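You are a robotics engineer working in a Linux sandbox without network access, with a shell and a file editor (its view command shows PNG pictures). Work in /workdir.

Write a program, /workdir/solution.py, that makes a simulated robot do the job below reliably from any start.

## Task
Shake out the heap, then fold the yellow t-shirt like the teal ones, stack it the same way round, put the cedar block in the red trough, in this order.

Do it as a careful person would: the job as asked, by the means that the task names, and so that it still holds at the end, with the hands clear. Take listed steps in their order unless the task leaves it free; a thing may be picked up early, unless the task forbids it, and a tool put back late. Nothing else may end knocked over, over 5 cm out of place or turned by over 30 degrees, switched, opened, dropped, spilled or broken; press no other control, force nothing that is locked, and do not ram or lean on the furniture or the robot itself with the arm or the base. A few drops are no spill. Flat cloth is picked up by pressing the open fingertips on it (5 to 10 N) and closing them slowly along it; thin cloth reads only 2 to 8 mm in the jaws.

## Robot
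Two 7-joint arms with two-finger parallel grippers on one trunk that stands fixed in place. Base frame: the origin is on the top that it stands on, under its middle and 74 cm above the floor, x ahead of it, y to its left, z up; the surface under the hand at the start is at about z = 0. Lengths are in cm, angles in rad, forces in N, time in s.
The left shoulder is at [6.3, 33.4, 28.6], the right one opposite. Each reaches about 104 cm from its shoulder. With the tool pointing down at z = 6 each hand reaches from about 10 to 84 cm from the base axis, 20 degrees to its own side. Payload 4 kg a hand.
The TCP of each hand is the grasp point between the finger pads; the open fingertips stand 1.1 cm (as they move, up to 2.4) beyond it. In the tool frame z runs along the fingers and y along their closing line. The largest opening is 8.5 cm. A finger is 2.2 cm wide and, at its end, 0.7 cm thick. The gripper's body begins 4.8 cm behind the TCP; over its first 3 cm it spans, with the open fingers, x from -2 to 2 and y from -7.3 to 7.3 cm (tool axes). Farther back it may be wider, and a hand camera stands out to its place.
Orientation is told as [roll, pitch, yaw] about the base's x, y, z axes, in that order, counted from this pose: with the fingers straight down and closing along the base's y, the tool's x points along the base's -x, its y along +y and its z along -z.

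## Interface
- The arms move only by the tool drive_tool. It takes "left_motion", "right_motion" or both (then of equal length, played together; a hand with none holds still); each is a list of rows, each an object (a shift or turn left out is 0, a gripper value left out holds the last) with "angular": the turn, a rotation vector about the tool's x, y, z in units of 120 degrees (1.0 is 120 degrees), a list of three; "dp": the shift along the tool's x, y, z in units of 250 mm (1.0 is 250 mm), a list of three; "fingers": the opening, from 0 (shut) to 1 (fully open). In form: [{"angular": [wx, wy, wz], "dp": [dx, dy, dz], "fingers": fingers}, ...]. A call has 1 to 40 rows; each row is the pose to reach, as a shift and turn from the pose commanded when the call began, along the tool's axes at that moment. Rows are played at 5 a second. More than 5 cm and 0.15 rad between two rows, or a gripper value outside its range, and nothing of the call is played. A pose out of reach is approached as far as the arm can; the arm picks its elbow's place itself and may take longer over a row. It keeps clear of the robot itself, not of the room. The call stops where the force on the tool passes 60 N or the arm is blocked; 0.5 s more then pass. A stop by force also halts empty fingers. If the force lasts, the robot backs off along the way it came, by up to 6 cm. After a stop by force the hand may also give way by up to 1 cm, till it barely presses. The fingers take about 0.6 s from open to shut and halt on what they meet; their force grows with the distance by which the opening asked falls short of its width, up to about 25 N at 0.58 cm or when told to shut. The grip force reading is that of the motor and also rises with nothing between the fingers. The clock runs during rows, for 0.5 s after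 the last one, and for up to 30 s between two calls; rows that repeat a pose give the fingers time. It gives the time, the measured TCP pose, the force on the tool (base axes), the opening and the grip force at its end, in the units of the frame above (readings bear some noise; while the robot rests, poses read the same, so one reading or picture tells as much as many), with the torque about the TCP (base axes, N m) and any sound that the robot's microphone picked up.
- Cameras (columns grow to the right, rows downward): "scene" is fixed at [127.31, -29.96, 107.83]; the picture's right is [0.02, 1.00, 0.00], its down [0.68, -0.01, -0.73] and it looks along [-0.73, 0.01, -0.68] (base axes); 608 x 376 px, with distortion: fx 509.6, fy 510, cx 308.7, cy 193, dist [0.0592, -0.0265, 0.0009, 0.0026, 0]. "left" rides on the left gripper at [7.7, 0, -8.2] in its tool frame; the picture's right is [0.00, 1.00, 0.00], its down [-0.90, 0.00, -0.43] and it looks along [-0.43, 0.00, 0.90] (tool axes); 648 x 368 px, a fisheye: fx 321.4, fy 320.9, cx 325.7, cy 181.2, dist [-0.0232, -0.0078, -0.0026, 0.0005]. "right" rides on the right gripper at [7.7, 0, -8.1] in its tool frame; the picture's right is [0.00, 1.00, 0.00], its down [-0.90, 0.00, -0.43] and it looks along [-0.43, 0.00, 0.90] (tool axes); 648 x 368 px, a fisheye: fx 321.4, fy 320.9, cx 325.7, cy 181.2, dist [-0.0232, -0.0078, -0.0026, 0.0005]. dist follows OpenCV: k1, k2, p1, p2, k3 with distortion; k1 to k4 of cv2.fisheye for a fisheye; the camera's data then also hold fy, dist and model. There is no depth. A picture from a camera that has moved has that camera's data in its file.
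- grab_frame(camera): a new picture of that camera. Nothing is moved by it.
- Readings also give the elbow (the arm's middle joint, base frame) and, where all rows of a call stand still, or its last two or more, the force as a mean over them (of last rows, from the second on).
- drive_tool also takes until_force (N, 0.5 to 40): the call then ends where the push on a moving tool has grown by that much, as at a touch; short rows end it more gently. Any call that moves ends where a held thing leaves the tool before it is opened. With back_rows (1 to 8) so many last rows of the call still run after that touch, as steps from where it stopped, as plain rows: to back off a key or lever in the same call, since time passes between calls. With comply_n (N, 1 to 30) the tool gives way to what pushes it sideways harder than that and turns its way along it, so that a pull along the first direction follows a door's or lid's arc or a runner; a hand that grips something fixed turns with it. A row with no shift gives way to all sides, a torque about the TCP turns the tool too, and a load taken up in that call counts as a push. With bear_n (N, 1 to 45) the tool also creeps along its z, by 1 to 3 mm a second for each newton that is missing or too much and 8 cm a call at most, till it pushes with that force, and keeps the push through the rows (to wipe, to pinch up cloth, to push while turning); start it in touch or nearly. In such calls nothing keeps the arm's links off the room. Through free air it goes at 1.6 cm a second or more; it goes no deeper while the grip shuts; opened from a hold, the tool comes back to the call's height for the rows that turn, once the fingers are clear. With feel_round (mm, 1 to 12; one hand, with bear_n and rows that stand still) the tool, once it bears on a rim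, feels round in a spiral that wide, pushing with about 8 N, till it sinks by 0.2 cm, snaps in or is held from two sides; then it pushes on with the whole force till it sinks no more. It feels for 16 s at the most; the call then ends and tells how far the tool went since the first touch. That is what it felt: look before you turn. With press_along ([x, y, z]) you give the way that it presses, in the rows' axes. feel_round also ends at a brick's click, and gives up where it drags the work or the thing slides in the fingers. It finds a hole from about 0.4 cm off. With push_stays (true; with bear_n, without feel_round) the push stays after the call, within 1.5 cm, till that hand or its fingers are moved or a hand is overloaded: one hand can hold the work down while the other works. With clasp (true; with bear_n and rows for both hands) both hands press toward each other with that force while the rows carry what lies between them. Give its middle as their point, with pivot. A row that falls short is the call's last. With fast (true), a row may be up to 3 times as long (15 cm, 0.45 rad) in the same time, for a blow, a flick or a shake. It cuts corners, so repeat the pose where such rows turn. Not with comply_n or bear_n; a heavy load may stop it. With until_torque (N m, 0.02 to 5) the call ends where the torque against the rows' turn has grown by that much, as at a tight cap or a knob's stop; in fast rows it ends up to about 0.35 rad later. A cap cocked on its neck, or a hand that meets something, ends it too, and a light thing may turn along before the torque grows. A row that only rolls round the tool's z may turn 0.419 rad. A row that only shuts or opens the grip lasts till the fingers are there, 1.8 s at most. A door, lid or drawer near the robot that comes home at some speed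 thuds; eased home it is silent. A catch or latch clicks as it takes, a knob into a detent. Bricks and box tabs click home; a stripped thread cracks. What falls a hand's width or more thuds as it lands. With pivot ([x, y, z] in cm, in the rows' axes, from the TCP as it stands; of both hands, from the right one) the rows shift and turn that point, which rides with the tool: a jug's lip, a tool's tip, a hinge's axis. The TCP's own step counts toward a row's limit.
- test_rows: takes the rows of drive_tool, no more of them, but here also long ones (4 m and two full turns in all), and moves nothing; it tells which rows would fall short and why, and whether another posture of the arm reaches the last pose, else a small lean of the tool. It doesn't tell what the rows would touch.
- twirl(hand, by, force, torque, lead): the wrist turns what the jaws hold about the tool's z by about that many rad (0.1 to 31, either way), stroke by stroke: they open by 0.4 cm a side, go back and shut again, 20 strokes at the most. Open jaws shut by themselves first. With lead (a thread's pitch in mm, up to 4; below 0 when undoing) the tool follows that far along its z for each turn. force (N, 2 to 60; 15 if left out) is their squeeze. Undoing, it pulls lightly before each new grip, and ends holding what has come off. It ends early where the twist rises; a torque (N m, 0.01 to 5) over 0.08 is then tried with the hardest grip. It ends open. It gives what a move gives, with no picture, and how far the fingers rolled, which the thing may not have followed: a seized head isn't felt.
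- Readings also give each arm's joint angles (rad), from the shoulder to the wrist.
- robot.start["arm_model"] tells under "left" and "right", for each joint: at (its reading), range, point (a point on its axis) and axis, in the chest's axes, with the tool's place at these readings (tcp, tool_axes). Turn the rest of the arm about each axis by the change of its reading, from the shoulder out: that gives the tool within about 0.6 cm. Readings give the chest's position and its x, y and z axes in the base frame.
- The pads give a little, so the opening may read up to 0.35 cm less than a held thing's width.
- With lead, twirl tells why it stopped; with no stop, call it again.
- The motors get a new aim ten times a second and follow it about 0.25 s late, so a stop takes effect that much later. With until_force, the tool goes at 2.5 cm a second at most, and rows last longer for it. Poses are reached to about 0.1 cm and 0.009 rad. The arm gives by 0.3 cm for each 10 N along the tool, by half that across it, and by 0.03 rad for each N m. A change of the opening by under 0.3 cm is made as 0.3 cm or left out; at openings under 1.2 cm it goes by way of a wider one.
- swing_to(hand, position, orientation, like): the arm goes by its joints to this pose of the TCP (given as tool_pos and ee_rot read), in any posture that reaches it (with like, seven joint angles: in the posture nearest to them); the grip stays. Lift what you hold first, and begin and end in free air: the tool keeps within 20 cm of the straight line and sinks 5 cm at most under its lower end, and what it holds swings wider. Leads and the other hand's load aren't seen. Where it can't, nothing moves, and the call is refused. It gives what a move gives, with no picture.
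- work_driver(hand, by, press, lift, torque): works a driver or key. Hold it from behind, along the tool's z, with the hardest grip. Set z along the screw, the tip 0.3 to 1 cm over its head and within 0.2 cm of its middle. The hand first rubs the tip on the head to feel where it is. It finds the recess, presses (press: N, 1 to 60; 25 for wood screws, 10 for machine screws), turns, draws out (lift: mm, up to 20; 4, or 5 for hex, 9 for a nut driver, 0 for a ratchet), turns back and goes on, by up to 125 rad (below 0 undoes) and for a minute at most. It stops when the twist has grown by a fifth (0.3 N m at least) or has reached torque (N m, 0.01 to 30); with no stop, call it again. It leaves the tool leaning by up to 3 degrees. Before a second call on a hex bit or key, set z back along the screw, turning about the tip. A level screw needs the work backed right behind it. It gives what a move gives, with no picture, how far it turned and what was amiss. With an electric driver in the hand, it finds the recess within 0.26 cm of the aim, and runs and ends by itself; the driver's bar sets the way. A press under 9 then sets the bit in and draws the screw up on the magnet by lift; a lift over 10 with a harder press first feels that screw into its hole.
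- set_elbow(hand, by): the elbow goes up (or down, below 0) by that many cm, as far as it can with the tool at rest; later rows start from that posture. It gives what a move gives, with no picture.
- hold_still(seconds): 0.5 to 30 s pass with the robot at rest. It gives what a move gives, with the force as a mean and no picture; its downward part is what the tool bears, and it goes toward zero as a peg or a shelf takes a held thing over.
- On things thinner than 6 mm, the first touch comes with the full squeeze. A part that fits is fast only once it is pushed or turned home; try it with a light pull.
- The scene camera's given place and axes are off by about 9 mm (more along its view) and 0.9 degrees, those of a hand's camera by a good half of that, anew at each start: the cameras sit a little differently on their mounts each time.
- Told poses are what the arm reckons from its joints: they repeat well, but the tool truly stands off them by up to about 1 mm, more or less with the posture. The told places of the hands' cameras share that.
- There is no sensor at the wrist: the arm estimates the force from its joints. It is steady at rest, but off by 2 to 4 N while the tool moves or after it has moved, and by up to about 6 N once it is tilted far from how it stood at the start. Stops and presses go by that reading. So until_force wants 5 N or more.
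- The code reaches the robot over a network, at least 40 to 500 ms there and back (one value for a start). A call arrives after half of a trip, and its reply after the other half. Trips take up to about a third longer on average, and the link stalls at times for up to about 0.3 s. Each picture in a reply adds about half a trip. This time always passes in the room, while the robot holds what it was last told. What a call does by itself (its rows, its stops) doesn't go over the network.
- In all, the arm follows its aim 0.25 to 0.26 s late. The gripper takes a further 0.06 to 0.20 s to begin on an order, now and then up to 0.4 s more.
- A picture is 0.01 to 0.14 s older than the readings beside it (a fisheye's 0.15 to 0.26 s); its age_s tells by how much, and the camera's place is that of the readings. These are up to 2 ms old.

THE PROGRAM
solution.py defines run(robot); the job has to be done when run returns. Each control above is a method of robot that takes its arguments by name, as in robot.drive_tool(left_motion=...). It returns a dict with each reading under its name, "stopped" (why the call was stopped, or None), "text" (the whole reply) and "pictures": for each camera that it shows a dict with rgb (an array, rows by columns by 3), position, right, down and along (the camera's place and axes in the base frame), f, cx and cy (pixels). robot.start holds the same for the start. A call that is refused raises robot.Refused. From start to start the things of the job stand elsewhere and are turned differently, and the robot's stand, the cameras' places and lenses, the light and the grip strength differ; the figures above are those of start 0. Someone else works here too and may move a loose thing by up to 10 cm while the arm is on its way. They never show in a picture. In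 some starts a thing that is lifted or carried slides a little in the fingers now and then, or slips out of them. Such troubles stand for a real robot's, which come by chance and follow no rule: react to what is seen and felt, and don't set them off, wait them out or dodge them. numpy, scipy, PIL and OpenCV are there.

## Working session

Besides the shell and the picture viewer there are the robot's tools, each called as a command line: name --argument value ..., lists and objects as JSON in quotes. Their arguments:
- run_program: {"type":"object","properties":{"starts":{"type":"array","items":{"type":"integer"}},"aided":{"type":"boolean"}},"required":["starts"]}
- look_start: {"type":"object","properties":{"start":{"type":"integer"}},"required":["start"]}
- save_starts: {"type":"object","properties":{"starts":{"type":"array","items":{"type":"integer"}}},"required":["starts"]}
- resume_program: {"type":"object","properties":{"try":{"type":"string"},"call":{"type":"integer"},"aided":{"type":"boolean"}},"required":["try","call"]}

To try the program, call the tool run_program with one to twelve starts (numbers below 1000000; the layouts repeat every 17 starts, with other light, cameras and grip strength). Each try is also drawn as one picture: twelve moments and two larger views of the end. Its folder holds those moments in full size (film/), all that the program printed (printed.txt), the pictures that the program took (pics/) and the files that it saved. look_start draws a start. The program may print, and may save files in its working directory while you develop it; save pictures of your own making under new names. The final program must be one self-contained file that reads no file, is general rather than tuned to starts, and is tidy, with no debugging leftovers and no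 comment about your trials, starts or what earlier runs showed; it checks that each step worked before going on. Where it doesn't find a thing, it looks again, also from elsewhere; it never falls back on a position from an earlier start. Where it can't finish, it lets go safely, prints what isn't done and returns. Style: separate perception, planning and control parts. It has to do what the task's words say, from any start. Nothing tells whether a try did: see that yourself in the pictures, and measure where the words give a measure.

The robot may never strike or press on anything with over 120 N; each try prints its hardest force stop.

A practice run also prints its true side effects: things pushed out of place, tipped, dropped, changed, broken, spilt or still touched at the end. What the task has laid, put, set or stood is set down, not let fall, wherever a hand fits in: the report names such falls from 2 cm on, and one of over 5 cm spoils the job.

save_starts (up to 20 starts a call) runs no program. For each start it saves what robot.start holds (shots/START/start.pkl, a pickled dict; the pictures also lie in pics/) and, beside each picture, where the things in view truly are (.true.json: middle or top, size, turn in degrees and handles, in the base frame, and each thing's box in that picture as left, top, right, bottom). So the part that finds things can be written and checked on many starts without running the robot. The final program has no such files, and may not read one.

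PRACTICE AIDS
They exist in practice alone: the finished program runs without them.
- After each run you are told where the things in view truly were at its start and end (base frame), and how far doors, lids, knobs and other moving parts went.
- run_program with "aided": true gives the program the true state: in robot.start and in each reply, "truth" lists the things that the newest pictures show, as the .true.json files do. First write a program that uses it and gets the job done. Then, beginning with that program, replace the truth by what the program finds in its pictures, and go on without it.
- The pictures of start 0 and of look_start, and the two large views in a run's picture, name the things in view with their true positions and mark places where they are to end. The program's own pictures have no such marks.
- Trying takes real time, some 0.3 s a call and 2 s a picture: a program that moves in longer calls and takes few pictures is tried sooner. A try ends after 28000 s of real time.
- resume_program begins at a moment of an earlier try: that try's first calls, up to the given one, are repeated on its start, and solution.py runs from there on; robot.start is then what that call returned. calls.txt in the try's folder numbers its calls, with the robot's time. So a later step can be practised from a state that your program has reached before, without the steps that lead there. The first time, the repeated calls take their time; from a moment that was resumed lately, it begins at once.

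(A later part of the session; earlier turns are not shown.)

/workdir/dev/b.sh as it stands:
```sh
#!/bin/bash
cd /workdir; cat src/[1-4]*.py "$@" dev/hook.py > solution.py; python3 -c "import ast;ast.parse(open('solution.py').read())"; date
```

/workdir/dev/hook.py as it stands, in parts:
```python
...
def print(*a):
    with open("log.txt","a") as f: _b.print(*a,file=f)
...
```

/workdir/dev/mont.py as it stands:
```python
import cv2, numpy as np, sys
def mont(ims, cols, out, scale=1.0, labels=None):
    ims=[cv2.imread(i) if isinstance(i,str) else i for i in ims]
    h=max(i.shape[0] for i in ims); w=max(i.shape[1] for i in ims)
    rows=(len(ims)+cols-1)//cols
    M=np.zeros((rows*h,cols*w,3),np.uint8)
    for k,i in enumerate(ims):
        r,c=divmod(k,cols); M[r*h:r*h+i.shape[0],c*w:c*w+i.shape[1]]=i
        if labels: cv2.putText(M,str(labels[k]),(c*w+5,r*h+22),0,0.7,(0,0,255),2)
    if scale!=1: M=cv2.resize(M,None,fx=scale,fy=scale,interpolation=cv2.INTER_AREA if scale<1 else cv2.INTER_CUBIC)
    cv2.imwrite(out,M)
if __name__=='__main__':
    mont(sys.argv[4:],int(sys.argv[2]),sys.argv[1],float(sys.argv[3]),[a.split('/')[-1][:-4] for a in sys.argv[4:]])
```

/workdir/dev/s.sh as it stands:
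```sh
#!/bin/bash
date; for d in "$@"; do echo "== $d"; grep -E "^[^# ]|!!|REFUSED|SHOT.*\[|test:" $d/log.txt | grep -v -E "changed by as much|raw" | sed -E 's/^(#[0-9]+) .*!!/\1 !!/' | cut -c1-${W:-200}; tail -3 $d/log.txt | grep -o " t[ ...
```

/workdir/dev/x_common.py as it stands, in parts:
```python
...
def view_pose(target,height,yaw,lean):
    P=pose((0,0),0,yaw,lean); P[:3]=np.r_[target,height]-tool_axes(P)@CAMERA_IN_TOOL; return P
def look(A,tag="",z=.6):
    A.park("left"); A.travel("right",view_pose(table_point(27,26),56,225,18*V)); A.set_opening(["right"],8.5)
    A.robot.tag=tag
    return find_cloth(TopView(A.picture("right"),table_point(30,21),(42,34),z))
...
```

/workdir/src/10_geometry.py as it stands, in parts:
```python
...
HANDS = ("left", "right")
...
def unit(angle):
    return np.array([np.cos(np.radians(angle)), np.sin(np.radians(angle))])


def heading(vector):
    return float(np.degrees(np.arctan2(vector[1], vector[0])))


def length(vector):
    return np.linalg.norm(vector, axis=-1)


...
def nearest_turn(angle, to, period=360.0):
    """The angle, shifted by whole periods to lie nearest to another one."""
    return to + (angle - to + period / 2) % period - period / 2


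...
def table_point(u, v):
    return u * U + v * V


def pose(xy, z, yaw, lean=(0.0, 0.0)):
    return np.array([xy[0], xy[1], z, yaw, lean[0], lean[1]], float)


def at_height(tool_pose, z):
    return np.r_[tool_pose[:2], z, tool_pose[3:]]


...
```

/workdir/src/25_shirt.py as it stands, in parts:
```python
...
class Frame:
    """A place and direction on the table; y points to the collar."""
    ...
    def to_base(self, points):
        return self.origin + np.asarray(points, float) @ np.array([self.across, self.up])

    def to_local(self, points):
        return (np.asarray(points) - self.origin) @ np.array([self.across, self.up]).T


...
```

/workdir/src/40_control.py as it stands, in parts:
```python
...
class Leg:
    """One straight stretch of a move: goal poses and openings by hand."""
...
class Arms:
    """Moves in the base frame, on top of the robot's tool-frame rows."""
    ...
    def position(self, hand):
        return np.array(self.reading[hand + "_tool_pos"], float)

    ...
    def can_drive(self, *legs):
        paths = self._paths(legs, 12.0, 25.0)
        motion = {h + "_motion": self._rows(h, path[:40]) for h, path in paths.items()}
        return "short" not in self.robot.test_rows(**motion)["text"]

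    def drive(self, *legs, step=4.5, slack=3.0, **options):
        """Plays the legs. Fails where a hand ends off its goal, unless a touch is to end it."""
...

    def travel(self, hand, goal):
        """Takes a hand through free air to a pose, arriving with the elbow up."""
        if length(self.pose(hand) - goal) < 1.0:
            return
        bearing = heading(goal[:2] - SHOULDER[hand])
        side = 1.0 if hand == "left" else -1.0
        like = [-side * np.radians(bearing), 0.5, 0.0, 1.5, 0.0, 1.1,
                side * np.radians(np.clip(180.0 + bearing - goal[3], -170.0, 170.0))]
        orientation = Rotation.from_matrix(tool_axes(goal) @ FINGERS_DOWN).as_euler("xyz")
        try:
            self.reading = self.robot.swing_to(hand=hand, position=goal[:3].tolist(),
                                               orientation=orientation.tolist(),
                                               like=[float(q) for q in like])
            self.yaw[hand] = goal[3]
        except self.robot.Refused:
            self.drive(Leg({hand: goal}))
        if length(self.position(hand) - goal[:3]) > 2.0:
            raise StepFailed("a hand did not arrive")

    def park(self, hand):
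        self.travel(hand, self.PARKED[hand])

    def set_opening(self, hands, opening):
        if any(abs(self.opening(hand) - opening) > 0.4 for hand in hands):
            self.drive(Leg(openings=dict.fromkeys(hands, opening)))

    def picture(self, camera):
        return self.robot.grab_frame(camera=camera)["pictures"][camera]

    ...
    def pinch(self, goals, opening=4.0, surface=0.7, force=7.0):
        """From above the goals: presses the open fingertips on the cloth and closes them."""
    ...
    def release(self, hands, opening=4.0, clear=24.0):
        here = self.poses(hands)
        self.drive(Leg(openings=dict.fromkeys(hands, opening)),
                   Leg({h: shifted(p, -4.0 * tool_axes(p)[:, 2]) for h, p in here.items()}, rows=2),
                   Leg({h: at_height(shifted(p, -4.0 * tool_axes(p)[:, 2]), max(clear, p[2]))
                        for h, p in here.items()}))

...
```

View /workdir/dev/m0.png

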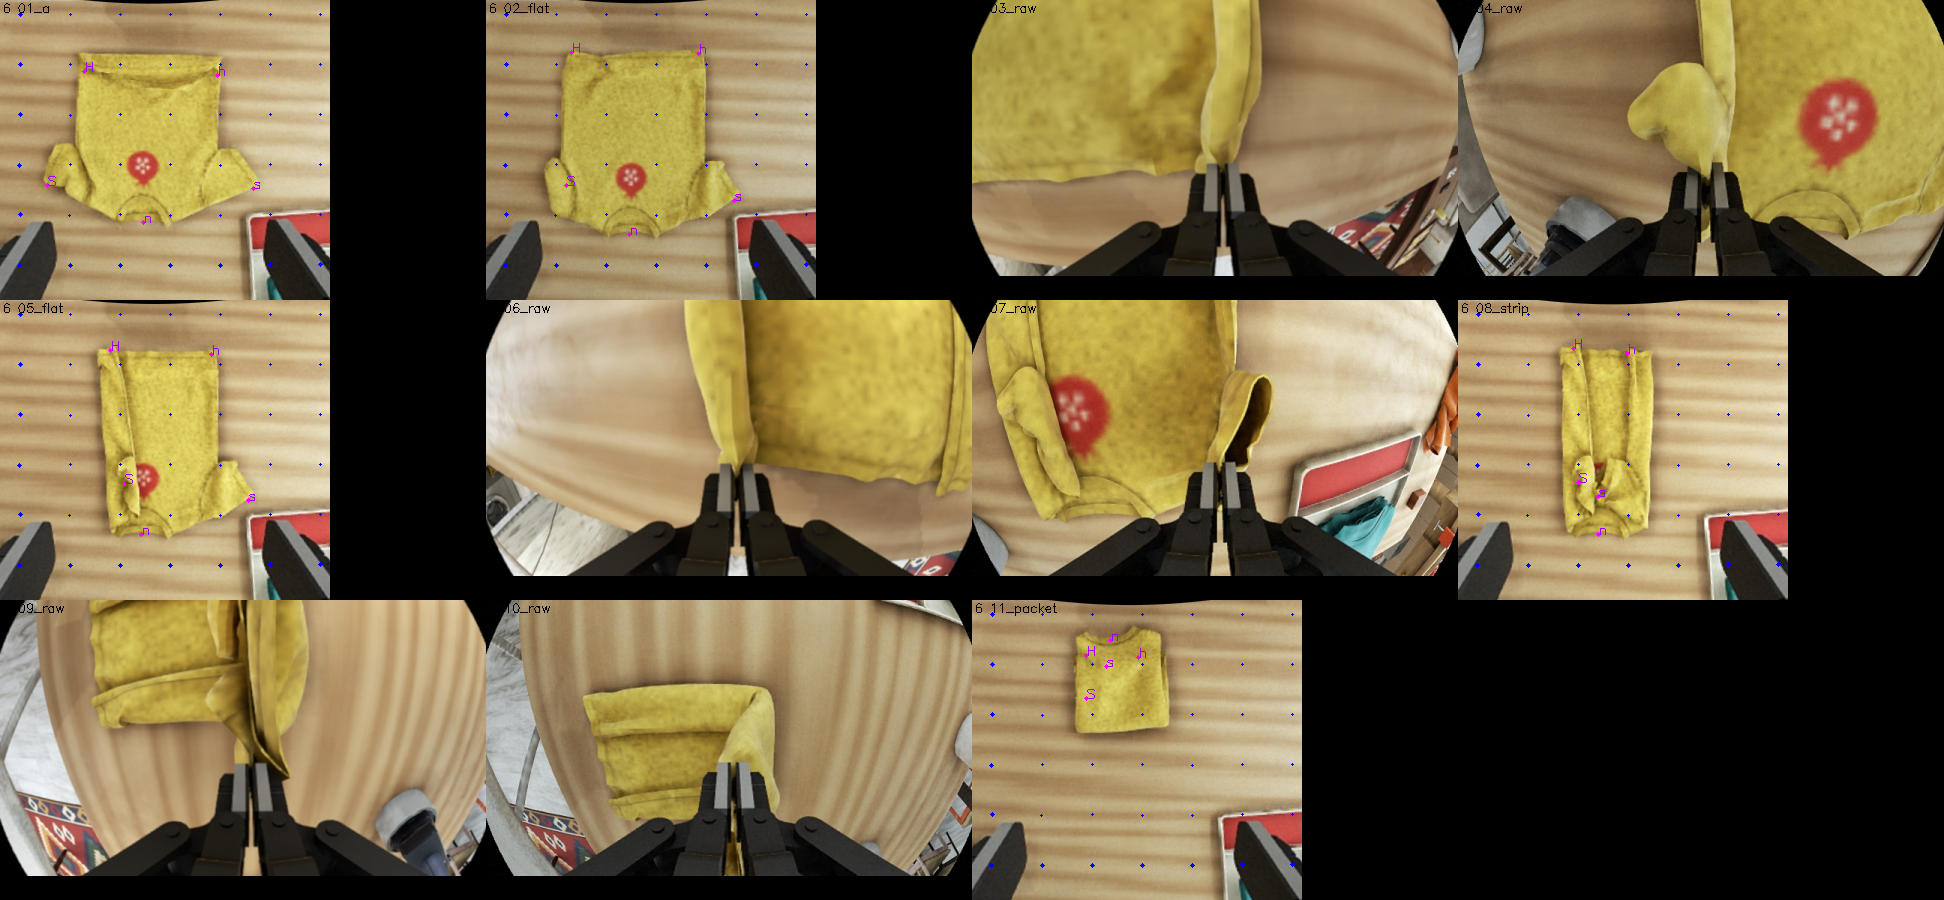

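```bash
cd /workdir; tail -2 runs/007*/calls.txt; cat > dev/x6.py <<'E'
def run(robot):
    A=Arms(robot)
    C=look(A,"a",z=1.5)
    r=cv2.minAreaRect(C.points.astype('f4')); up=unit(nearest_turn(r[2],45,90)); F=Frame(r[0],up); Q=F.to_local(C.points); lo,hi=Q.min(0),Q.max(0); print(lo,hi,heading(up))
    G=Frame([34.5,-48.4],unit(50))
    y=lo[1]+YG; row=Q[abs(Q[:,1]-y)<1]
    T={h:pose(F.to_base([x,y]),20,heading(up)+180,sg*LEAN*F.across) for h,x,sg in (("left",row[:,0].min()+IN,1),("right",row[:,0].max()-IN,-1))}
    A.travel("right",T["right"]); A.travel("left",T["left"])
    A.pinch(T,W,surface=1.2,force=9)
    robot.tag="raw"; A.picture("left"); A.picture("right")
    D=length(T["left"][:2]-T["right"][:2])+DD
    def leg(Fr,yy,z,back=0):
        return Leg({h:pose(Fr.to_base([-sg*D/2,yy]),z,heading(Fr.up)+180,sg*LEAN*Fr.across-back*Fr.up) for h,sg in (("left",1),("right",-1))})
    ye=-10+YG
    A.drive(leg(F,y-3,12),leg(F,y-12,27),step=3)
    A.picture("left"); A.picture("scene")
    A.drive(leg(G,ye,29,10),leg(G,-9,YG+8,20),step=3)
    A.picture("right"); A.picture("scene")
    A.drive(leg(G,-9,YG+4.5,20),leg(G,-9+(YG-1)*.6,4.5+2.4+YG*.5,20),leg(G,ye,8.2,20),step=2)
    A.picture("right")
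    A.release(HANDS,3.0)
    A.drive(Leg({"left":pose((35,-5),30,A.pose("left")[3])})); A.park("left")
    A.travel("right",view_pose(G.origin,32,230,18*V)); A.set_opening(["right"],8.5); A.picture("right")
    A.travel("right",view_pose(G.origin-20*U,26,135+180,15*U)); A.picture("right")
E
echo "YG,LEAN,IN,W,DD=13.5,15,1.2,4.8,-1" > dev/p.py; dev/b.sh dev/x_common.py dev/p.py dev/x6.py
```

```text
101 241.3 s drive_tool
102 241.4 s grab_frame
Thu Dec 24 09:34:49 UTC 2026
```

resume_program --try "007_start6" --call 102 --aided true

```text
start 6: the program ran to its end; ended at 261 s after 11 calls; force stops 0; side effects: toddler tee is still touched; picture: runs/008_start6/film.png
truly, at the start (base frame, cm): yellow t-shirt middle [11.1, -18.0, 3.5], its own corners (two of the hem, then the upper outer ends) [[15.8, -10.2, 1.5], [9.0, -15.2, 0.2], [1.0, -17.8, 0.1], [20.2, -21.5, 0.4]], the middle of its top edge [7.9, -26.9, 0.4], 22% lying open; cedar block middle [52.7, -61.9, 1.2], turned 128.0 degrees; red trough top [45.0, -35.8, 0.4], turned -41.0 degrees; folded teal t-shirt middle [34.5, -48.4, 3.4], turned -40.0 degrees; folded teal t-shirt middle [34.4, -47.5, 1.4], turned -42.0 degrees; drawer tray middle [37.1, -44.9, 0.9], turned -41.0 degrees; orange napkin middle [69.7, -45.9, 1.8], its own corners [[69.0, -43.9, 0.1], [78.8, -40.4, 0.1], [62.8, -51.3, 4.0], [59.1, -54.5, 0.1]], 22% lying open
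truly, at the end (base frame, cm): yellow t-shirt middle [33.7, -44.3, 24.8], its own corners (two of the hem, then the upper outer ends) [[40.5, -45.1, 24.9], [32.7, -35.2, 25.7], [27.4, -40.8, 26.5], [35.2, -40.0, 24.7]], the middle of its top edge [38.6, -37.7, 25.2], 22% lying open; cedar block middle [52.7, -61.9, 1.2], turned 128.0 degrees; red trough top [45.0, -35.8, 0.4], turned -41.0 degrees; folded teal t-shirt middle [34.5, -48.4, 3.4], turned -40.0 degrees; folded teal t-shirt middle [34.4, -47.5, 1.4], turned -42.0 degrees; drawer tray middle [37.1, -44.9, 0.9], turned -41.0 degrees; orange napkin middle [69.7, -45.9, 1.8], its own corners [[69.0, -43.9, 0.1], [78.8, -40.4, 0.1], [62.8, -51.3, 4.0], [59.1, -54.5, 0.1]], 22% lying open
```

```bash
cd /workdir; cut -c1-250 runs/008*/log.txt | tail -n +4; python3 dev/o.py 4 .75 runs/008*/s*.pkl
```

```text
#3 swing t250 w8 l[40.2,15.3,20.0] f[1.6,0.9,-0.1] o2.53 g0 q[0.1,-0.4,-1.2]
#4 drive t252 w13 l[40.2,15.3,3.3] f[-0.5,-0.8,0.7] o4.81 g0 q[0.3,-0.2,-1.4] r[51.8,4.4,3.4] f[-0.6,0.1,0.7] o4.83 g0 q[0.6,0.2,0.5]
#5 drive t254 w31 l[40.9,14.8,3.0] f[3.9,-4.1,9.5] o0.69 g36 q[0.3,-0.2,-1.3] r[51.5,5.0,2.9] f[-5.6,2.2,10.4] o0.85 g17 q[0.6,0.2,0.5]
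#6 SHOT 2 left raw [[49.9, 7.9, 0.4], [42.4, 16.2, 0.4], [36.6, 10.5, 1.4], [43.9, 12.1, 0.4]] [48.2, 14.6, 0.2] 0.27 3.9
#7 SHOT 3 right raw [[49.9, 7.9, 0.4], [42.4, 16.2, 0.4], [36.6, 10.5, 1.4], [43.9, 12.1, 0.4]] [48.2, 14.6, 0.2] 0.27 3.9
#8 drive t257 w53 l[32.3,6.0,26.4] f[4.8,-3.4,0.5] o0.64 g33 q[0.6,-0.2,-1.7] r[43.2,-4.1,26.3] f[-5.8,4.4,0.2] o0.71 g13 q[0.6,0.2,0.5]
#9 SHOT 4 left raw [[41.9, -1.3, 22.2], [34.0, 7.4, 23.8], [28.4, 1.6, 23.6], [36.2, 3.4, 21.8]] [39.6, 5.4, 22.8] 0.23 27.1
#10 SHOT 5 scene raw [[41.9, -1.3, 22.2], [34.0, 7.4, 23.8], [28.4, 1.6, 23.5], [36.2, 3.4, 21.8]] [39.6, 5.4, 22.8] 0.23 27.1
#11 drive t261 w85 l[31.4,-36.3,28.7] f[7.6,-4.2,-1.8] o0.64 g34 q[1.2,-0.3,-2.2] r[42.3,-47.5,29.1] f[-7.1,6.0,0.3] o0.76 g14 q[-0.0,0.5,1.4] !! left hand out of reach, approached as far as the arm can: row 15 (row 15: the arm would meet the other a
CRASH Traceback (most recent call last):
  File "solution.py", line 514, in run
    try: _run(_Proxy(robot))
         ~~~~^^^^^^^^^^^^^^^
  File "solution.py", line 472, in run
    A.drive(leg(G,ye,29,10),leg(G,-9,YG+8,20),step=3)
    ~~~~~~~^^^^^^^^^^^^^^^^^^^^^^^^^^^^^^^^^^^^^^^^^^
  File "solution.py", line 343, in drive
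    raise StepFailed(self.reading["stopped"] or "a hand fell short of its goal")
<run_path>.StepFailed: a hand fell short of its goal
```

View /workdir/dev/m0.png

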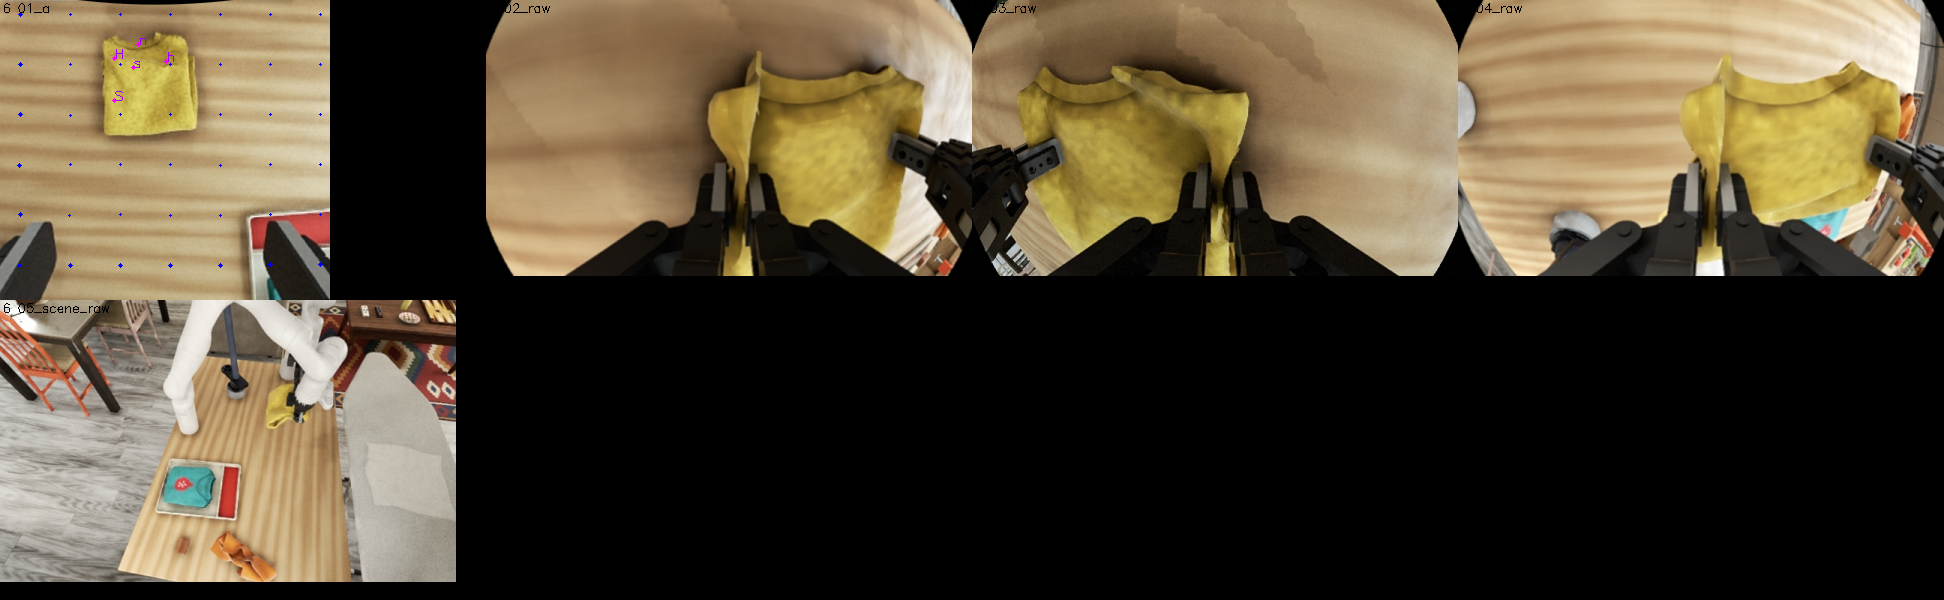

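```bash
cd /workdir; python3 - <<'E'
s=open('src/40_control.py').read()
s=s.replace('''    def travel(self, hand, goal):
        """Takes a hand through free air to a pose, arriving with the elbow up."""''','''    def travel(self, hand, goal, elbow_out=0.0):
        """Takes a hand through free air to a pose, with the elbow up or so many rad outward."""''')
s=s.replace('''like = [-side * np.radians(bearing), 0.5, 0.0, 1.5, 0.0, 1.1,''','''like = [-side * np.radians(bearing) - elbow_out, 0.5, -elbow_out, 1.5, 0.0, 1.1,''')
open('src/40_control.py','w').write(s)
E
cat > dev/x7.py <<'E'
def run(robot):
    A=Arms(robot); k=int(_os.getcwd().split("start")[-1])
    F=Frame(table_point(26,35),V)
    out=[0,1.0][k%2]
    for ll,lr,back in [(15,15,0),(15,15,15),(15,15,30),(25,25,15),(35,25,15),(35,35,0),(25,25,30)]:
        def leg(Fr,z,b):
            return Leg({h:pose(Fr.to_base([-sg*7,0]),z,heading(Fr.up)+180,sg*l*Fr.across-b*Fr.up) for h,sg,l in (("left",1,ll),("right",-1,lr))})
        T=leg(F,20,0).poses
        A.travel("right",at_height(T["right"],22),out); A.travel("left",at_height(T["left"],22)); A.set_opening(HANDS,.8)
        A.drive(leg(Frame(table_point(38,18),V),18,back))
        res=[]
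        for c,a in [((34.5,-48.4),50),((34,-52.1),47),((31.5,-50.5),47),((34.6,-46.7),59),((32.3,-49.8),43),((31,-53),40),((32,-53),58)]:
            G=Frame(c,unit(a)); res.append(int(A.can_drive(leg(G,17,back),leg(G,7,back))))
        print("RES",out,ll,lr,back,res,A.reading["right_elbow"],A.reading["left_elbow"])
        A.drive(leg(F,20,0))
E
dev/b.sh dev/x_common.py dev/x7.py
```

```text
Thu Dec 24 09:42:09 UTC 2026
```

run_program --starts '[0,1]' --aided true

```text
start 0: the program ran to its end; ended at 6 s after 2 calls; force stops 0; side effects: none; picture: runs/009_start0/film.png
truly, at the start (base frame, cm): yellow t-shirt middle [9.9, -18.3, 3.0], its own corners (two of the hem, then the upper outer ends) [[12.6, -13.1, 0.2], [17.9, -17.0, 0.2], [15.9, -23.7, 0.2], [6.3, -18.2, 0.1]], the middle of its top edge [13.7, -21.8, 3.8], 21% lying open; cedar block middle [54.4, -55.9, 1.2], turned 173.0 degrees; red trough top [46.8, -35.9, 0.4], turned -50.0 degrees; folded teal t-shirt middle [34.6, -46.7, 3.4], turned -49.0 degrees; folded teal t-shirt middle [34.6, -46.0, 1.4], turned -51.0 degrees; drawer tray middle [37.6, -43.7, 0.9], turned -50.0 degrees; orange napkin middle [69.7, -45.9, 1.8], its own corners [[69.0, -43.9, 0.1], [78.8, -40.4, 0.1], [62.8, -51.3, 4.0], [59.1, -54.5, 0.1]], 22% lying open
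truly, at the end (base frame, cm): yellow t-shirt middle [9.9, -18.3, 3.0], its own corners (two of the hem, then the upper outer ends) [[12.6, -13.1, 0.2], [17.9, -17.0, 0.2], [15.9, -23.7, 0.2], [6.3, -18.2, 0.1]], the middle of its top edge [13.7, -21.8, 3.8], 21% lying open; cedar block middle [54.4, -55.9, 1.2], turned 173.0 degrees; red trough top [46.8, -35.9, 0.4], turned -50.0 degrees; creased napkin middle [81.8, 16.8, 14.0], its own corners [[101.6, 16.4, 14.0], [83.7, 35.4, 14.0], [64.0, 17.6, 14.2], [81.8, -1.3, 14.0]], 100% lying open; drawer tray middle [37.6, -43.7, 0.9], turned -50.0 degrees

start 1: the program ran to its end; ended at 6 s after 2 calls; force stops 0; side effects: none; picture: runs/009_start1/film.png
truly, at the start (base frame, cm): yellow t-shirt middle [11.1, -18.0, 3.5], its own corners (two of the hem, then the upper outer ends) [[15.8, -10.2, 1.5], [9.0, -15.2, 0.2], [1.0, -17.8, 0.1], [20.2, -21.5, 0.4]], the middle of its top edge [7.9, -26.9, 0.4], 22% lying open; cedar block middle [55.5, -59.1, 1.2], turned 116.0 degrees; red trough top [44.3, -35.5, 0.4], turned -42.0 degrees; folded teal t-shirt middle [33.6, -48.0, 3.4], turned -41.0 degrees; folded teal t-shirt middle [33.6, -47.1, 1.4], turned -43.0 degrees; drawer tray middle [36.2, -44.5, 0.9], turned -42.0 degrees; orange napkin middle [69.7, -45.9, 1.8], its own corners [[69.0, -43.9, 0.1], [78.8, -40.4, 0.1], [62.8, -51.3, 4.0], [59.1, -54.5, 0.1]], 22% lying open
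truly, at the end (base frame, cm): yellow t-shirt middle [11.1, -18.0, 3.5], its own corners (two of the hem, then the upper outer ends) [[15.8, -10.2, 1.5], [9.0, -15.2, 0.2], [1.0, -17.8, 0.1], [20.2, -21.5, 0.4]], the middle of its top edge [7.9, -26.9, 0.4], 22% lying open; cedar block middle [55.5, -59.1, 1.2], turned 116.0 degrees; red trough top [44.3, -35.5, 0.4], turned -42.0 degrees; drawer tray middle [36.2, -44.5, 0.9], turned -42.0 degrees; creased napkin middle [81.8, 16.8, 14.0], its own corners [[101.6, 16.4, 14.0], [83.7, 35.4, 14.0], [64.0, 17.6, 14.2], [81.8, -1.3, 14.0]], 100% lying open
```

```bash
cd /workdir; grep -h -E "RES|Step" runs/009*/log.txt; grep -h test: runs/009*/log.txt | sed -E 's/[0-9.]+/N/g' | cut -c1-110 | sort | uniq -c
```

```text
    raise StepFailed(self.reading["stopped"] or "a hand fell short of its goal")
<run_path>.StepFailed: a hand fell short of its goal
    raise StepFailed(self.reading["stopped"] or "a hand fell short of its goal")
<run_path>.StepFailed: a hand fell short of its goal
```

```bash
cd /workdir; head -2 runs/009_start0/log.txt | cut -c1-250; sed -i 's/^    out=\[0,1.0\]\[k%2\]/    out=[0,1.0][k%2]; A.park("left")/' dev/x7.py; dev/b.sh dev/x_common.py dev/x7.py
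```

```text
#1 swing_to REFUSED it found no way there; nothing moved
#2 drive t6 w4 r[47.1,-7.1,24.3] f[2.7,-5.9,2.9] o8.51 g0 q[0.5,0.2,-0.2] !! right hand out of reach, approached as far as the arm can: row 27 (row 27: the arm would meet the other arm; short by 0.8 cm and 0.07 rad)
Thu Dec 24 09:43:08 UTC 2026
```

run_program --starts '[0,1]' --aided true

```text
start 0: the program ran to its end; ended at 84 s after 79 calls; force stops 0; side effects: none; picture: runs/010_start0/film.png
truly, at the start (base frame, cm): yellow t-shirt middle [9.9, -18.3, 3.0], its own corners (two of the hem, then the upper outer ends) [[12.6, -13.1, 0.2], [17.9, -17.0, 0.2], [15.9, -23.7, 0.2], [6.3, -18.2, 0.1]], the middle of its top edge [13.7, -21.8, 3.8], 21% lying open; cedar block middle [54.4, -55.9, 1.2], turned 173.0 degrees; red trough top [46.8, -35.9, 0.4], turned -50.0 degrees; folded teal t-shirt middle [34.6, -46.7, 3.4], turned -49.0 degrees; folded teal t-shirt middle [34.6, -46.0, 1.4], turned -51.0 degrees; drawer tray middle [37.6, -43.7, 0.9], turned -50.0 degrees; orange napkin middle [69.7, -45.9, 1.8], its own corners [[69.0, -43.9, 0.1], [78.8, -40.4, 0.1], [62.8, -51.3, 4.0], [59.1, -54.5, 0.1]], 22% lying open
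truly, at the end (base frame, cm): yellow t-shirt middle [9.9, -18.3, 3.0], its own corners (two of the hem, then the upper outer ends) [[12.6, -13.1, 0.2], [17.9, -17.0, 0.2], [15.9, -23.7, 0.2], [6.3, -18.2, 0.1]], the middle of its top edge [13.7, -21.8, 3.8], 21% lying open; cedar block middle [54.4, -55.9, 1.2], turned 173.0 degrees; red trough top [46.8, -35.9, 0.4], turned -50.0 degrees; ironing board middle [74.3, 24.7, -30.1], turned 135.0 degrees; creased napkin middle [81.8, 16.8, 14.0], its own corners [[101.6, 16.4, 14.0], [83.7, 35.4, 14.0], [64.0, 17.6, 14.2], [81.8, -1.3, 14.0]], 100% lying open

start 1: the program ran to its end; ended at 91 s after 79 calls; force stops 0; side effects: none; picture: runs/010_start1/film.png
truly, at the start (base frame, cm): yellow t-shirt middle [11.1, -18.0, 3.5], its own corners (two of the hem, then the upper outer ends) [[15.8, -10.2, 1.5], [9.0, -15.2, 0.2], [1.0, -17.8, 0.1], [20.2, -21.5, 0.4]], the middle of its top edge [7.9, -26.9, 0.4], 22% lying open; cedar block middle [55.5, -59.1, 1.2], turned 116.0 degrees; red trough top [44.3, -35.5, 0.4], turned -42.0 degrees; folded teal t-shirt middle [33.6, -48.0, 3.4], turned -41.0 degrees; folded teal t-shirt middle [33.6, -47.1, 1.4], turned -43.0 degrees; drawer tray middle [36.2, -44.5, 0.9], turned -42.0 degrees; orange napkin middle [69.7, -45.9, 1.8], its own corners [[69.0, -43.9, 0.1], [78.8, -40.4, 0.1], [62.8, -51.3, 4.0], [59.1, -54.5, 0.1]], 22% lying open
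truly, at the end (base frame, cm): yellow t-shirt middle [11.1, -18.0, 3.5], its own corners (two of the hem, then the upper outer ends) [[15.8, -10.2, 1.5], [9.0, -15.2, 0.2], [1.0, -17.8, 0.1], [20.2, -21.5, 0.4]], the middle of its top edge [7.9, -26.9, 0.4], 22% lying open; cedar block middle [55.5, -59.1, 1.2], turned 116.0 degrees; red trough top [44.3, -35.5, 0.4], turned -42.0 degrees; ironing board middle [74.3, 24.7, -30.1], turned 135.0 degrees; creased napkin middle [81.8, 16.8, 14.0], its own corners [[101.6, 16.4, 14.0], [83.7, 35.4, 14.0], [64.0, 17.6, 14.2], [81.8, -1.3, 14.0]], 100% lying open
```

```bash
cd /workdir; grep -h -E "RES|Step" runs/010*/log.txt; grep -h -E "test:|REF|!!" runs/010*/log.txt | sed -E 's/^.*!!//; s/[0-9.]+/N/g' | cut -c1-130 | sort | uniq -c
```

```text
RES 0 15 15 0 [0, 0, 0, 0, 0, 0, 0] [24.99, -30.49, 66.0] [20.41, 20.9, 66.18]
RES 0 15 15 15 [1, 0, 1, 0, 1, 0, 0] [29.9, -26.81, 62.71] [23.89, 24.8, 65.79]
RES 0 15 15 30 [1, 1, 1, 1, 1, 1, 1] [34.4, -23.1, 58.01] [29.2, 28.89, 63.5]
RES 0 25 25 15 [1, 0, 1, 1, 1, 1, 0] [33.09, -30.19, 60.69] [21.42, 25.7, 67.11]
RES 0 35 25 15 [1, 1, 1, 1, 1, 1, 0] [32.92, -30.09, 60.81] [21.6, 26.88, 67.19]
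RES 0 35 35 0 [0, 0, 0, 0, 0, 0, 0] [31.89, -36.0, 61.59] [9.02, 18.11, 67.8]
RES 0 25 25 30 [1, 1, 1, 1, 1, 1, 1] [37.2, -26.62, 56.0] [28.59, 31.21, 64.01]
RES 1.0 15 15 0 [0, 0, 0, 0, 0, 0, 0] [29.2, -43.32, 62.2] [20.21, 20.61, 66.19]
RES 1.0 15 15 15 [1, 0, 1, 1, 1, 0, 0] [34.21, -38.4, 59.3] [24.11, 24.89, 65.68]
RES 1.0 15 15 30 [1, 1, 1, 1, 1, 1, 1] [39.09, -33.88, 54.59] [29.4, 29.1, 63.31]
RES 1.0 25 25 15 [1, 1, 1, 1, 1, 1, 1] [36.31, -40.9, 56.81] [21.2, 25.7, 67.1]
RES 1.0 35 25 15 [1, 1, 1, 1, 1, 1, 0] [36.0, -40.39, 57.2] [21.51, 26.71, 67.2]
RES 1.0 35 35 0 [0, 0, 0, 0, 0, 0, 0] [32.91, -44.4, 58.9] [9.02, 18.2, 67.9]
RES 1.0 25 25 30 [1, 1, 1, 1, 1, 1, 1] [40.39, -35.2, 52.79] [28.98, 31.8, 63.8]
      3 #N test: left hand would fall short: row N (row N: joint N at its end (N is at the shoulder); short by N cm and N rad; another pos
      2 #N test: left hand would fall short: row N (row N: the arm would meet the other arm; short by N cm and N rad; another posture of t
      8 #N test: left hand would fall short: row N (row N: the arm would meet the other arm; short by N cm and N rad; no clear posture rea
      1 #N test: left hand would fall short: row N, N (row N: joint N at its end (N is at the shoulder); short by N cm and N rad; another 
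      8 #N test: left hand would fall short: row N, N (row N: joint N at its end (N is at the shoulder); short by N cm and N rad; no clear
     16 #N test: left hand would fall short: row N, N (row N: the arm would meet the other arm; short by N cm and N rad; no clear posture 
      1 #N test: left hand would fall short: row N, N, N (row N: the arm would meet the other arm; short by N cm and N rad; no clear postu
```

```bash
cd /workdir; cat > dev/x6.py <<'E'
def run(robot):
    A=Arms(robot)
    C=look(A,"a",z=1.5)
    r=cv2.minAreaRect(C.points.astype('f4')); up=unit(nearest_turn(r[2],45,90)); F=Frame(r[0],up); Q=F.to_local(C.points); lo,hi=Q.min(0),Q.max(0); print(lo,hi,heading(up))
    G=Frame([34.5,-48.4],unit(50))
    y=lo[1]+YG; row=Q[abs(Q[:,1]-y)<1]
    T={h:pose(F.to_base([x,y]),20,heading(up)+180,sg*LEAN*F.across-B0*up) for h,x,sg in (("left",row[:,0].min()+IN,1),("right",row[:,0].max()-IN,-1))}
    A.travel("right",T["right"],.8); A.travel("left",T["left"])
    A.pinch(T,W,surface=1.4,force=8)
    robot.tag="raw"; A.picture("left")
    D=length(A.position("left")-A.position("right"))+DD
    def leg(Fr,yy,z,back=B0):
        return Leg({h:pose(Fr.to_base([-sg*D/2,yy]),z,heading(Fr.up)+180,sg*LEAN*Fr.across-back*Fr.up) for h,sg in (("left",1),("right",-1))})
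    ye=-10+YG
    A.drive(leg(F,y-1,8),leg(F,y-8,20),step=3)
    A.drive(leg(G,ye,20,25),leg(G,ye-DR,16,25),step=3)
    A.picture("scene")
    A.drive(leg(G,ye-DR,12,25),leg(G,ye,7.7,25),step=1.5)
    A.picture("right")
    A.release(HANDS,W)
    A.drive(Leg({"left":pose((35,-5),30,A.pose("left")[3])})); A.park("left")
    A.travel("right",view_pose(G.origin,32,230,22*V)); A.set_opening(["right"],8.5); A.picture("right")
    A.travel("right",view_pose(G.origin+24*U,17,135,25*-U)); A.picture("right"); A.picture("scene")
E
echo "YG,LEAN,IN,W,DD,B0,DR=11.5,20,0.8,4.8,-1.2,18,0" > dev/p.py; dev/b.sh dev/x_common.py dev/p.py dev/x6.py
```

```text
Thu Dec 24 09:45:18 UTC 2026
```

resume_program --try "007_start6" --call 102 --aided true

```text
start 6: the program ran to its end; ended at 286 s after 20 calls; force stops 0; side effects: none; picture: runs/011_start6/film.png
truly, at the start (base frame, cm): yellow t-shirt middle [11.1, -18.0, 3.5], its own corners (two of the hem, then the upper outer ends) [[15.8, -10.2, 1.5], [9.0, -15.2, 0.2], [1.0, -17.8, 0.1], [20.2, -21.5, 0.4]], the middle of its top edge [7.9, -26.9, 0.4], 22% lying open; cedar block middle [52.7, -61.9, 1.2], turned 128.0 degrees; red trough top [45.0, -35.8, 0.4], turned -41.0 degrees; folded teal t-shirt middle [34.5, -48.4, 3.4], turned -40.0 degrees; folded teal t-shirt middle [34.4, -47.5, 1.4], turned -42.0 degrees; drawer tray middle [37.1, -44.9, 0.9], turned -41.0 degrees; orange napkin middle [69.7, -45.9, 1.8], its own corners [[69.0, -43.9, 0.1], [78.8, -40.4, 0.1], [62.8, -51.3, 4.0], [59.1, -54.5, 0.1]], 22% lying open
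truly, at the end (base frame, cm): yellow t-shirt middle [33.4, -49.1, 5.8], its own corners (two of the hem, then the upper outer ends) [[40.4, -47.4, 5.2], [32.9, -40.1, 4.8], [27.1, -46.0, 6.1], [34.9, -43.8, 5.4]], the middle of its top edge [38.5, -41.0, 4.9], 27% lying open; cedar block middle [52.7, -61.9, 1.2], turned 128.0 degrees; red trough top [45.0, -35.8, 0.4], turned -41.0 degrees; folded teal t-shirt middle [34.5, -48.4, 3.4], turned -40.0 degrees; folded teal t-shirt middle [34.4, -47.5, 1.4], turned -42.0 degrees; drawer tray middle [37.1, -44.9, 0.9], turned -41.0 degrees; orange napkin middle [69.7, -45.9, 1.8], its own corners [[69.0, -43.9, 0.1], [78.8, -40.4, 0.1], [62.8, -51.3, 4.0], [59.1, -54.5, 0.1]], 22% lying open
```

```bash
cd /workdir; cut -c1-200 runs/011*/log.txt | tail -n +5 | head -14; dev/s.sh runs/011* | tail -5;  python3 dev/o.py 3 .9 runs/011*/s*raw.pkl
```

```text
#4 drive t250 w12 l[38.7,14.1,3.5] f[1.5,2.1,0.3] o4.81 g0 q[-0.3,-0.6,-0.3] r[50.8,2.4,3.4] f[-0.7,0.5,0.6] o4.83 g0 q[0.5,-0.2,0.2]
#5 drive t253 w33 l[38.9,13.6,3.1] f[4.0,-1.5,8.3] o0.71 g19 q[-0.3,-0.6,-0.3] r[50.2,2.7,3.0] f[-2.4,2.9,9.7] o0.64 g13 q[0.5,-0.2,0.2]
#6 SHOT 2 left raw [[49.6, 7.9, 0.7], [42.3, 16.1, 0.5], [36.4, 10.0, 0.8], [43.9, 11.9, 0.8]] [47.9, 14.6, 0.2] 0.28 3.8
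#7 drive t255 w54 l[33.9,7.5,19.8] f[1.1,-0.6,0.3] o0.64 g16 q[0.1,-0.4,-0.8] r[44.4,-2.6,19.4] f[-2.6,0.0,0.7] o0.44 g41 q[0.4,-0.3,0.2]
#8 drive t260 w88 l[29.9,-42.6,16.0] f[1.3,0.9,-0.1] o0.64 g16 q[1.2,-0.0,-1.9] r[41.1,-51.8,16.2] f[-1.2,-0.3,-1.1] o0.44 g41 q[-0.4,-0.1,1.0]
#9 SHOT 3 scene raw [[40.4, -47.5, 10.6], [32.4, -40.1, 11.9], [27.4, -46.1, 13.1], [34.9, -44.1, 10.4]] [37.9, -41.5, 10.0] 0.25 16.5
#10 drive t262 w107 l[29.9,-42.7,7.9] f[-0.9,0.3,3.7] o0.64 g17 q[1.1,-0.1,-1.8] r[41.0,-52.0,7.9] f[0.5,1.1,2.7] o0.44 g41 q[-0.3,-0.1,1.0]
#11 SHOT 4 right raw [[40.5, -47.5, 5.1], [32.6, -40.1, 4.8], [27.1, -46.4, 6.0], [34.9, -43.8, 5.3]] [38.3, -41.0, 4.7] 0.27 8.7
#12 drive t264 w123 l[30.0,-40.5,23.7] f[1.7,-0.2,1.3] o4.81 g0 q[1.2,-0.0,-1.9] r[43.0,-51.5,24.0] f[0.1,0.0,0.6] o4.81 g0 q[-0.3,-0.1,1.1]
#13 drive t267 w125 l[35.0,-5.0,30.0] f[2.3,-0.4,1.2] o4.81 g0 q[1.0,0.1,-1.8]
#14 swing t273 w130 l[30.0,44.0,32.0] f[-0.3,0.4,1.5] o4.81 g0 q[-0.7,-0.2,0.3]
#15 swing t277 w133 r[32.1,-51.8,21.5] f[-0.8,-0.1,0.7] o4.81 g0 q[-1.1,-0.2,2.1]
#16 drive t278 w134 r[32.1,-51.8,21.5] f[-0.4,-0.4,0.3] o8.49 g0 q[-1.1,-0.2,2.1]
#17 SHOT 5 right raw [[40.4, -47.4, 5.2], [32.9, -40.1, 4.8], [27.1, -46.0, 6.1], [34.9, -43.8, 5.4]] [38.5, -41.0, 4.9] 0.27 8.4
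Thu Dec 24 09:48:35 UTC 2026
== runs/011_start6
#1 SHOT 1 right a [[49.5, 8.1, 0.7], [42.5, 15.8, 0.4], [36.6, 10.0, 0.9], [44.0, 11.8, 1.2]] [47.9, 14.5, 0.2] 0.29 3.9
[ -9.38662615 -10.15426721] [ 9.38662497 10.15426305] 46.36392593383789
 t286 w141
```

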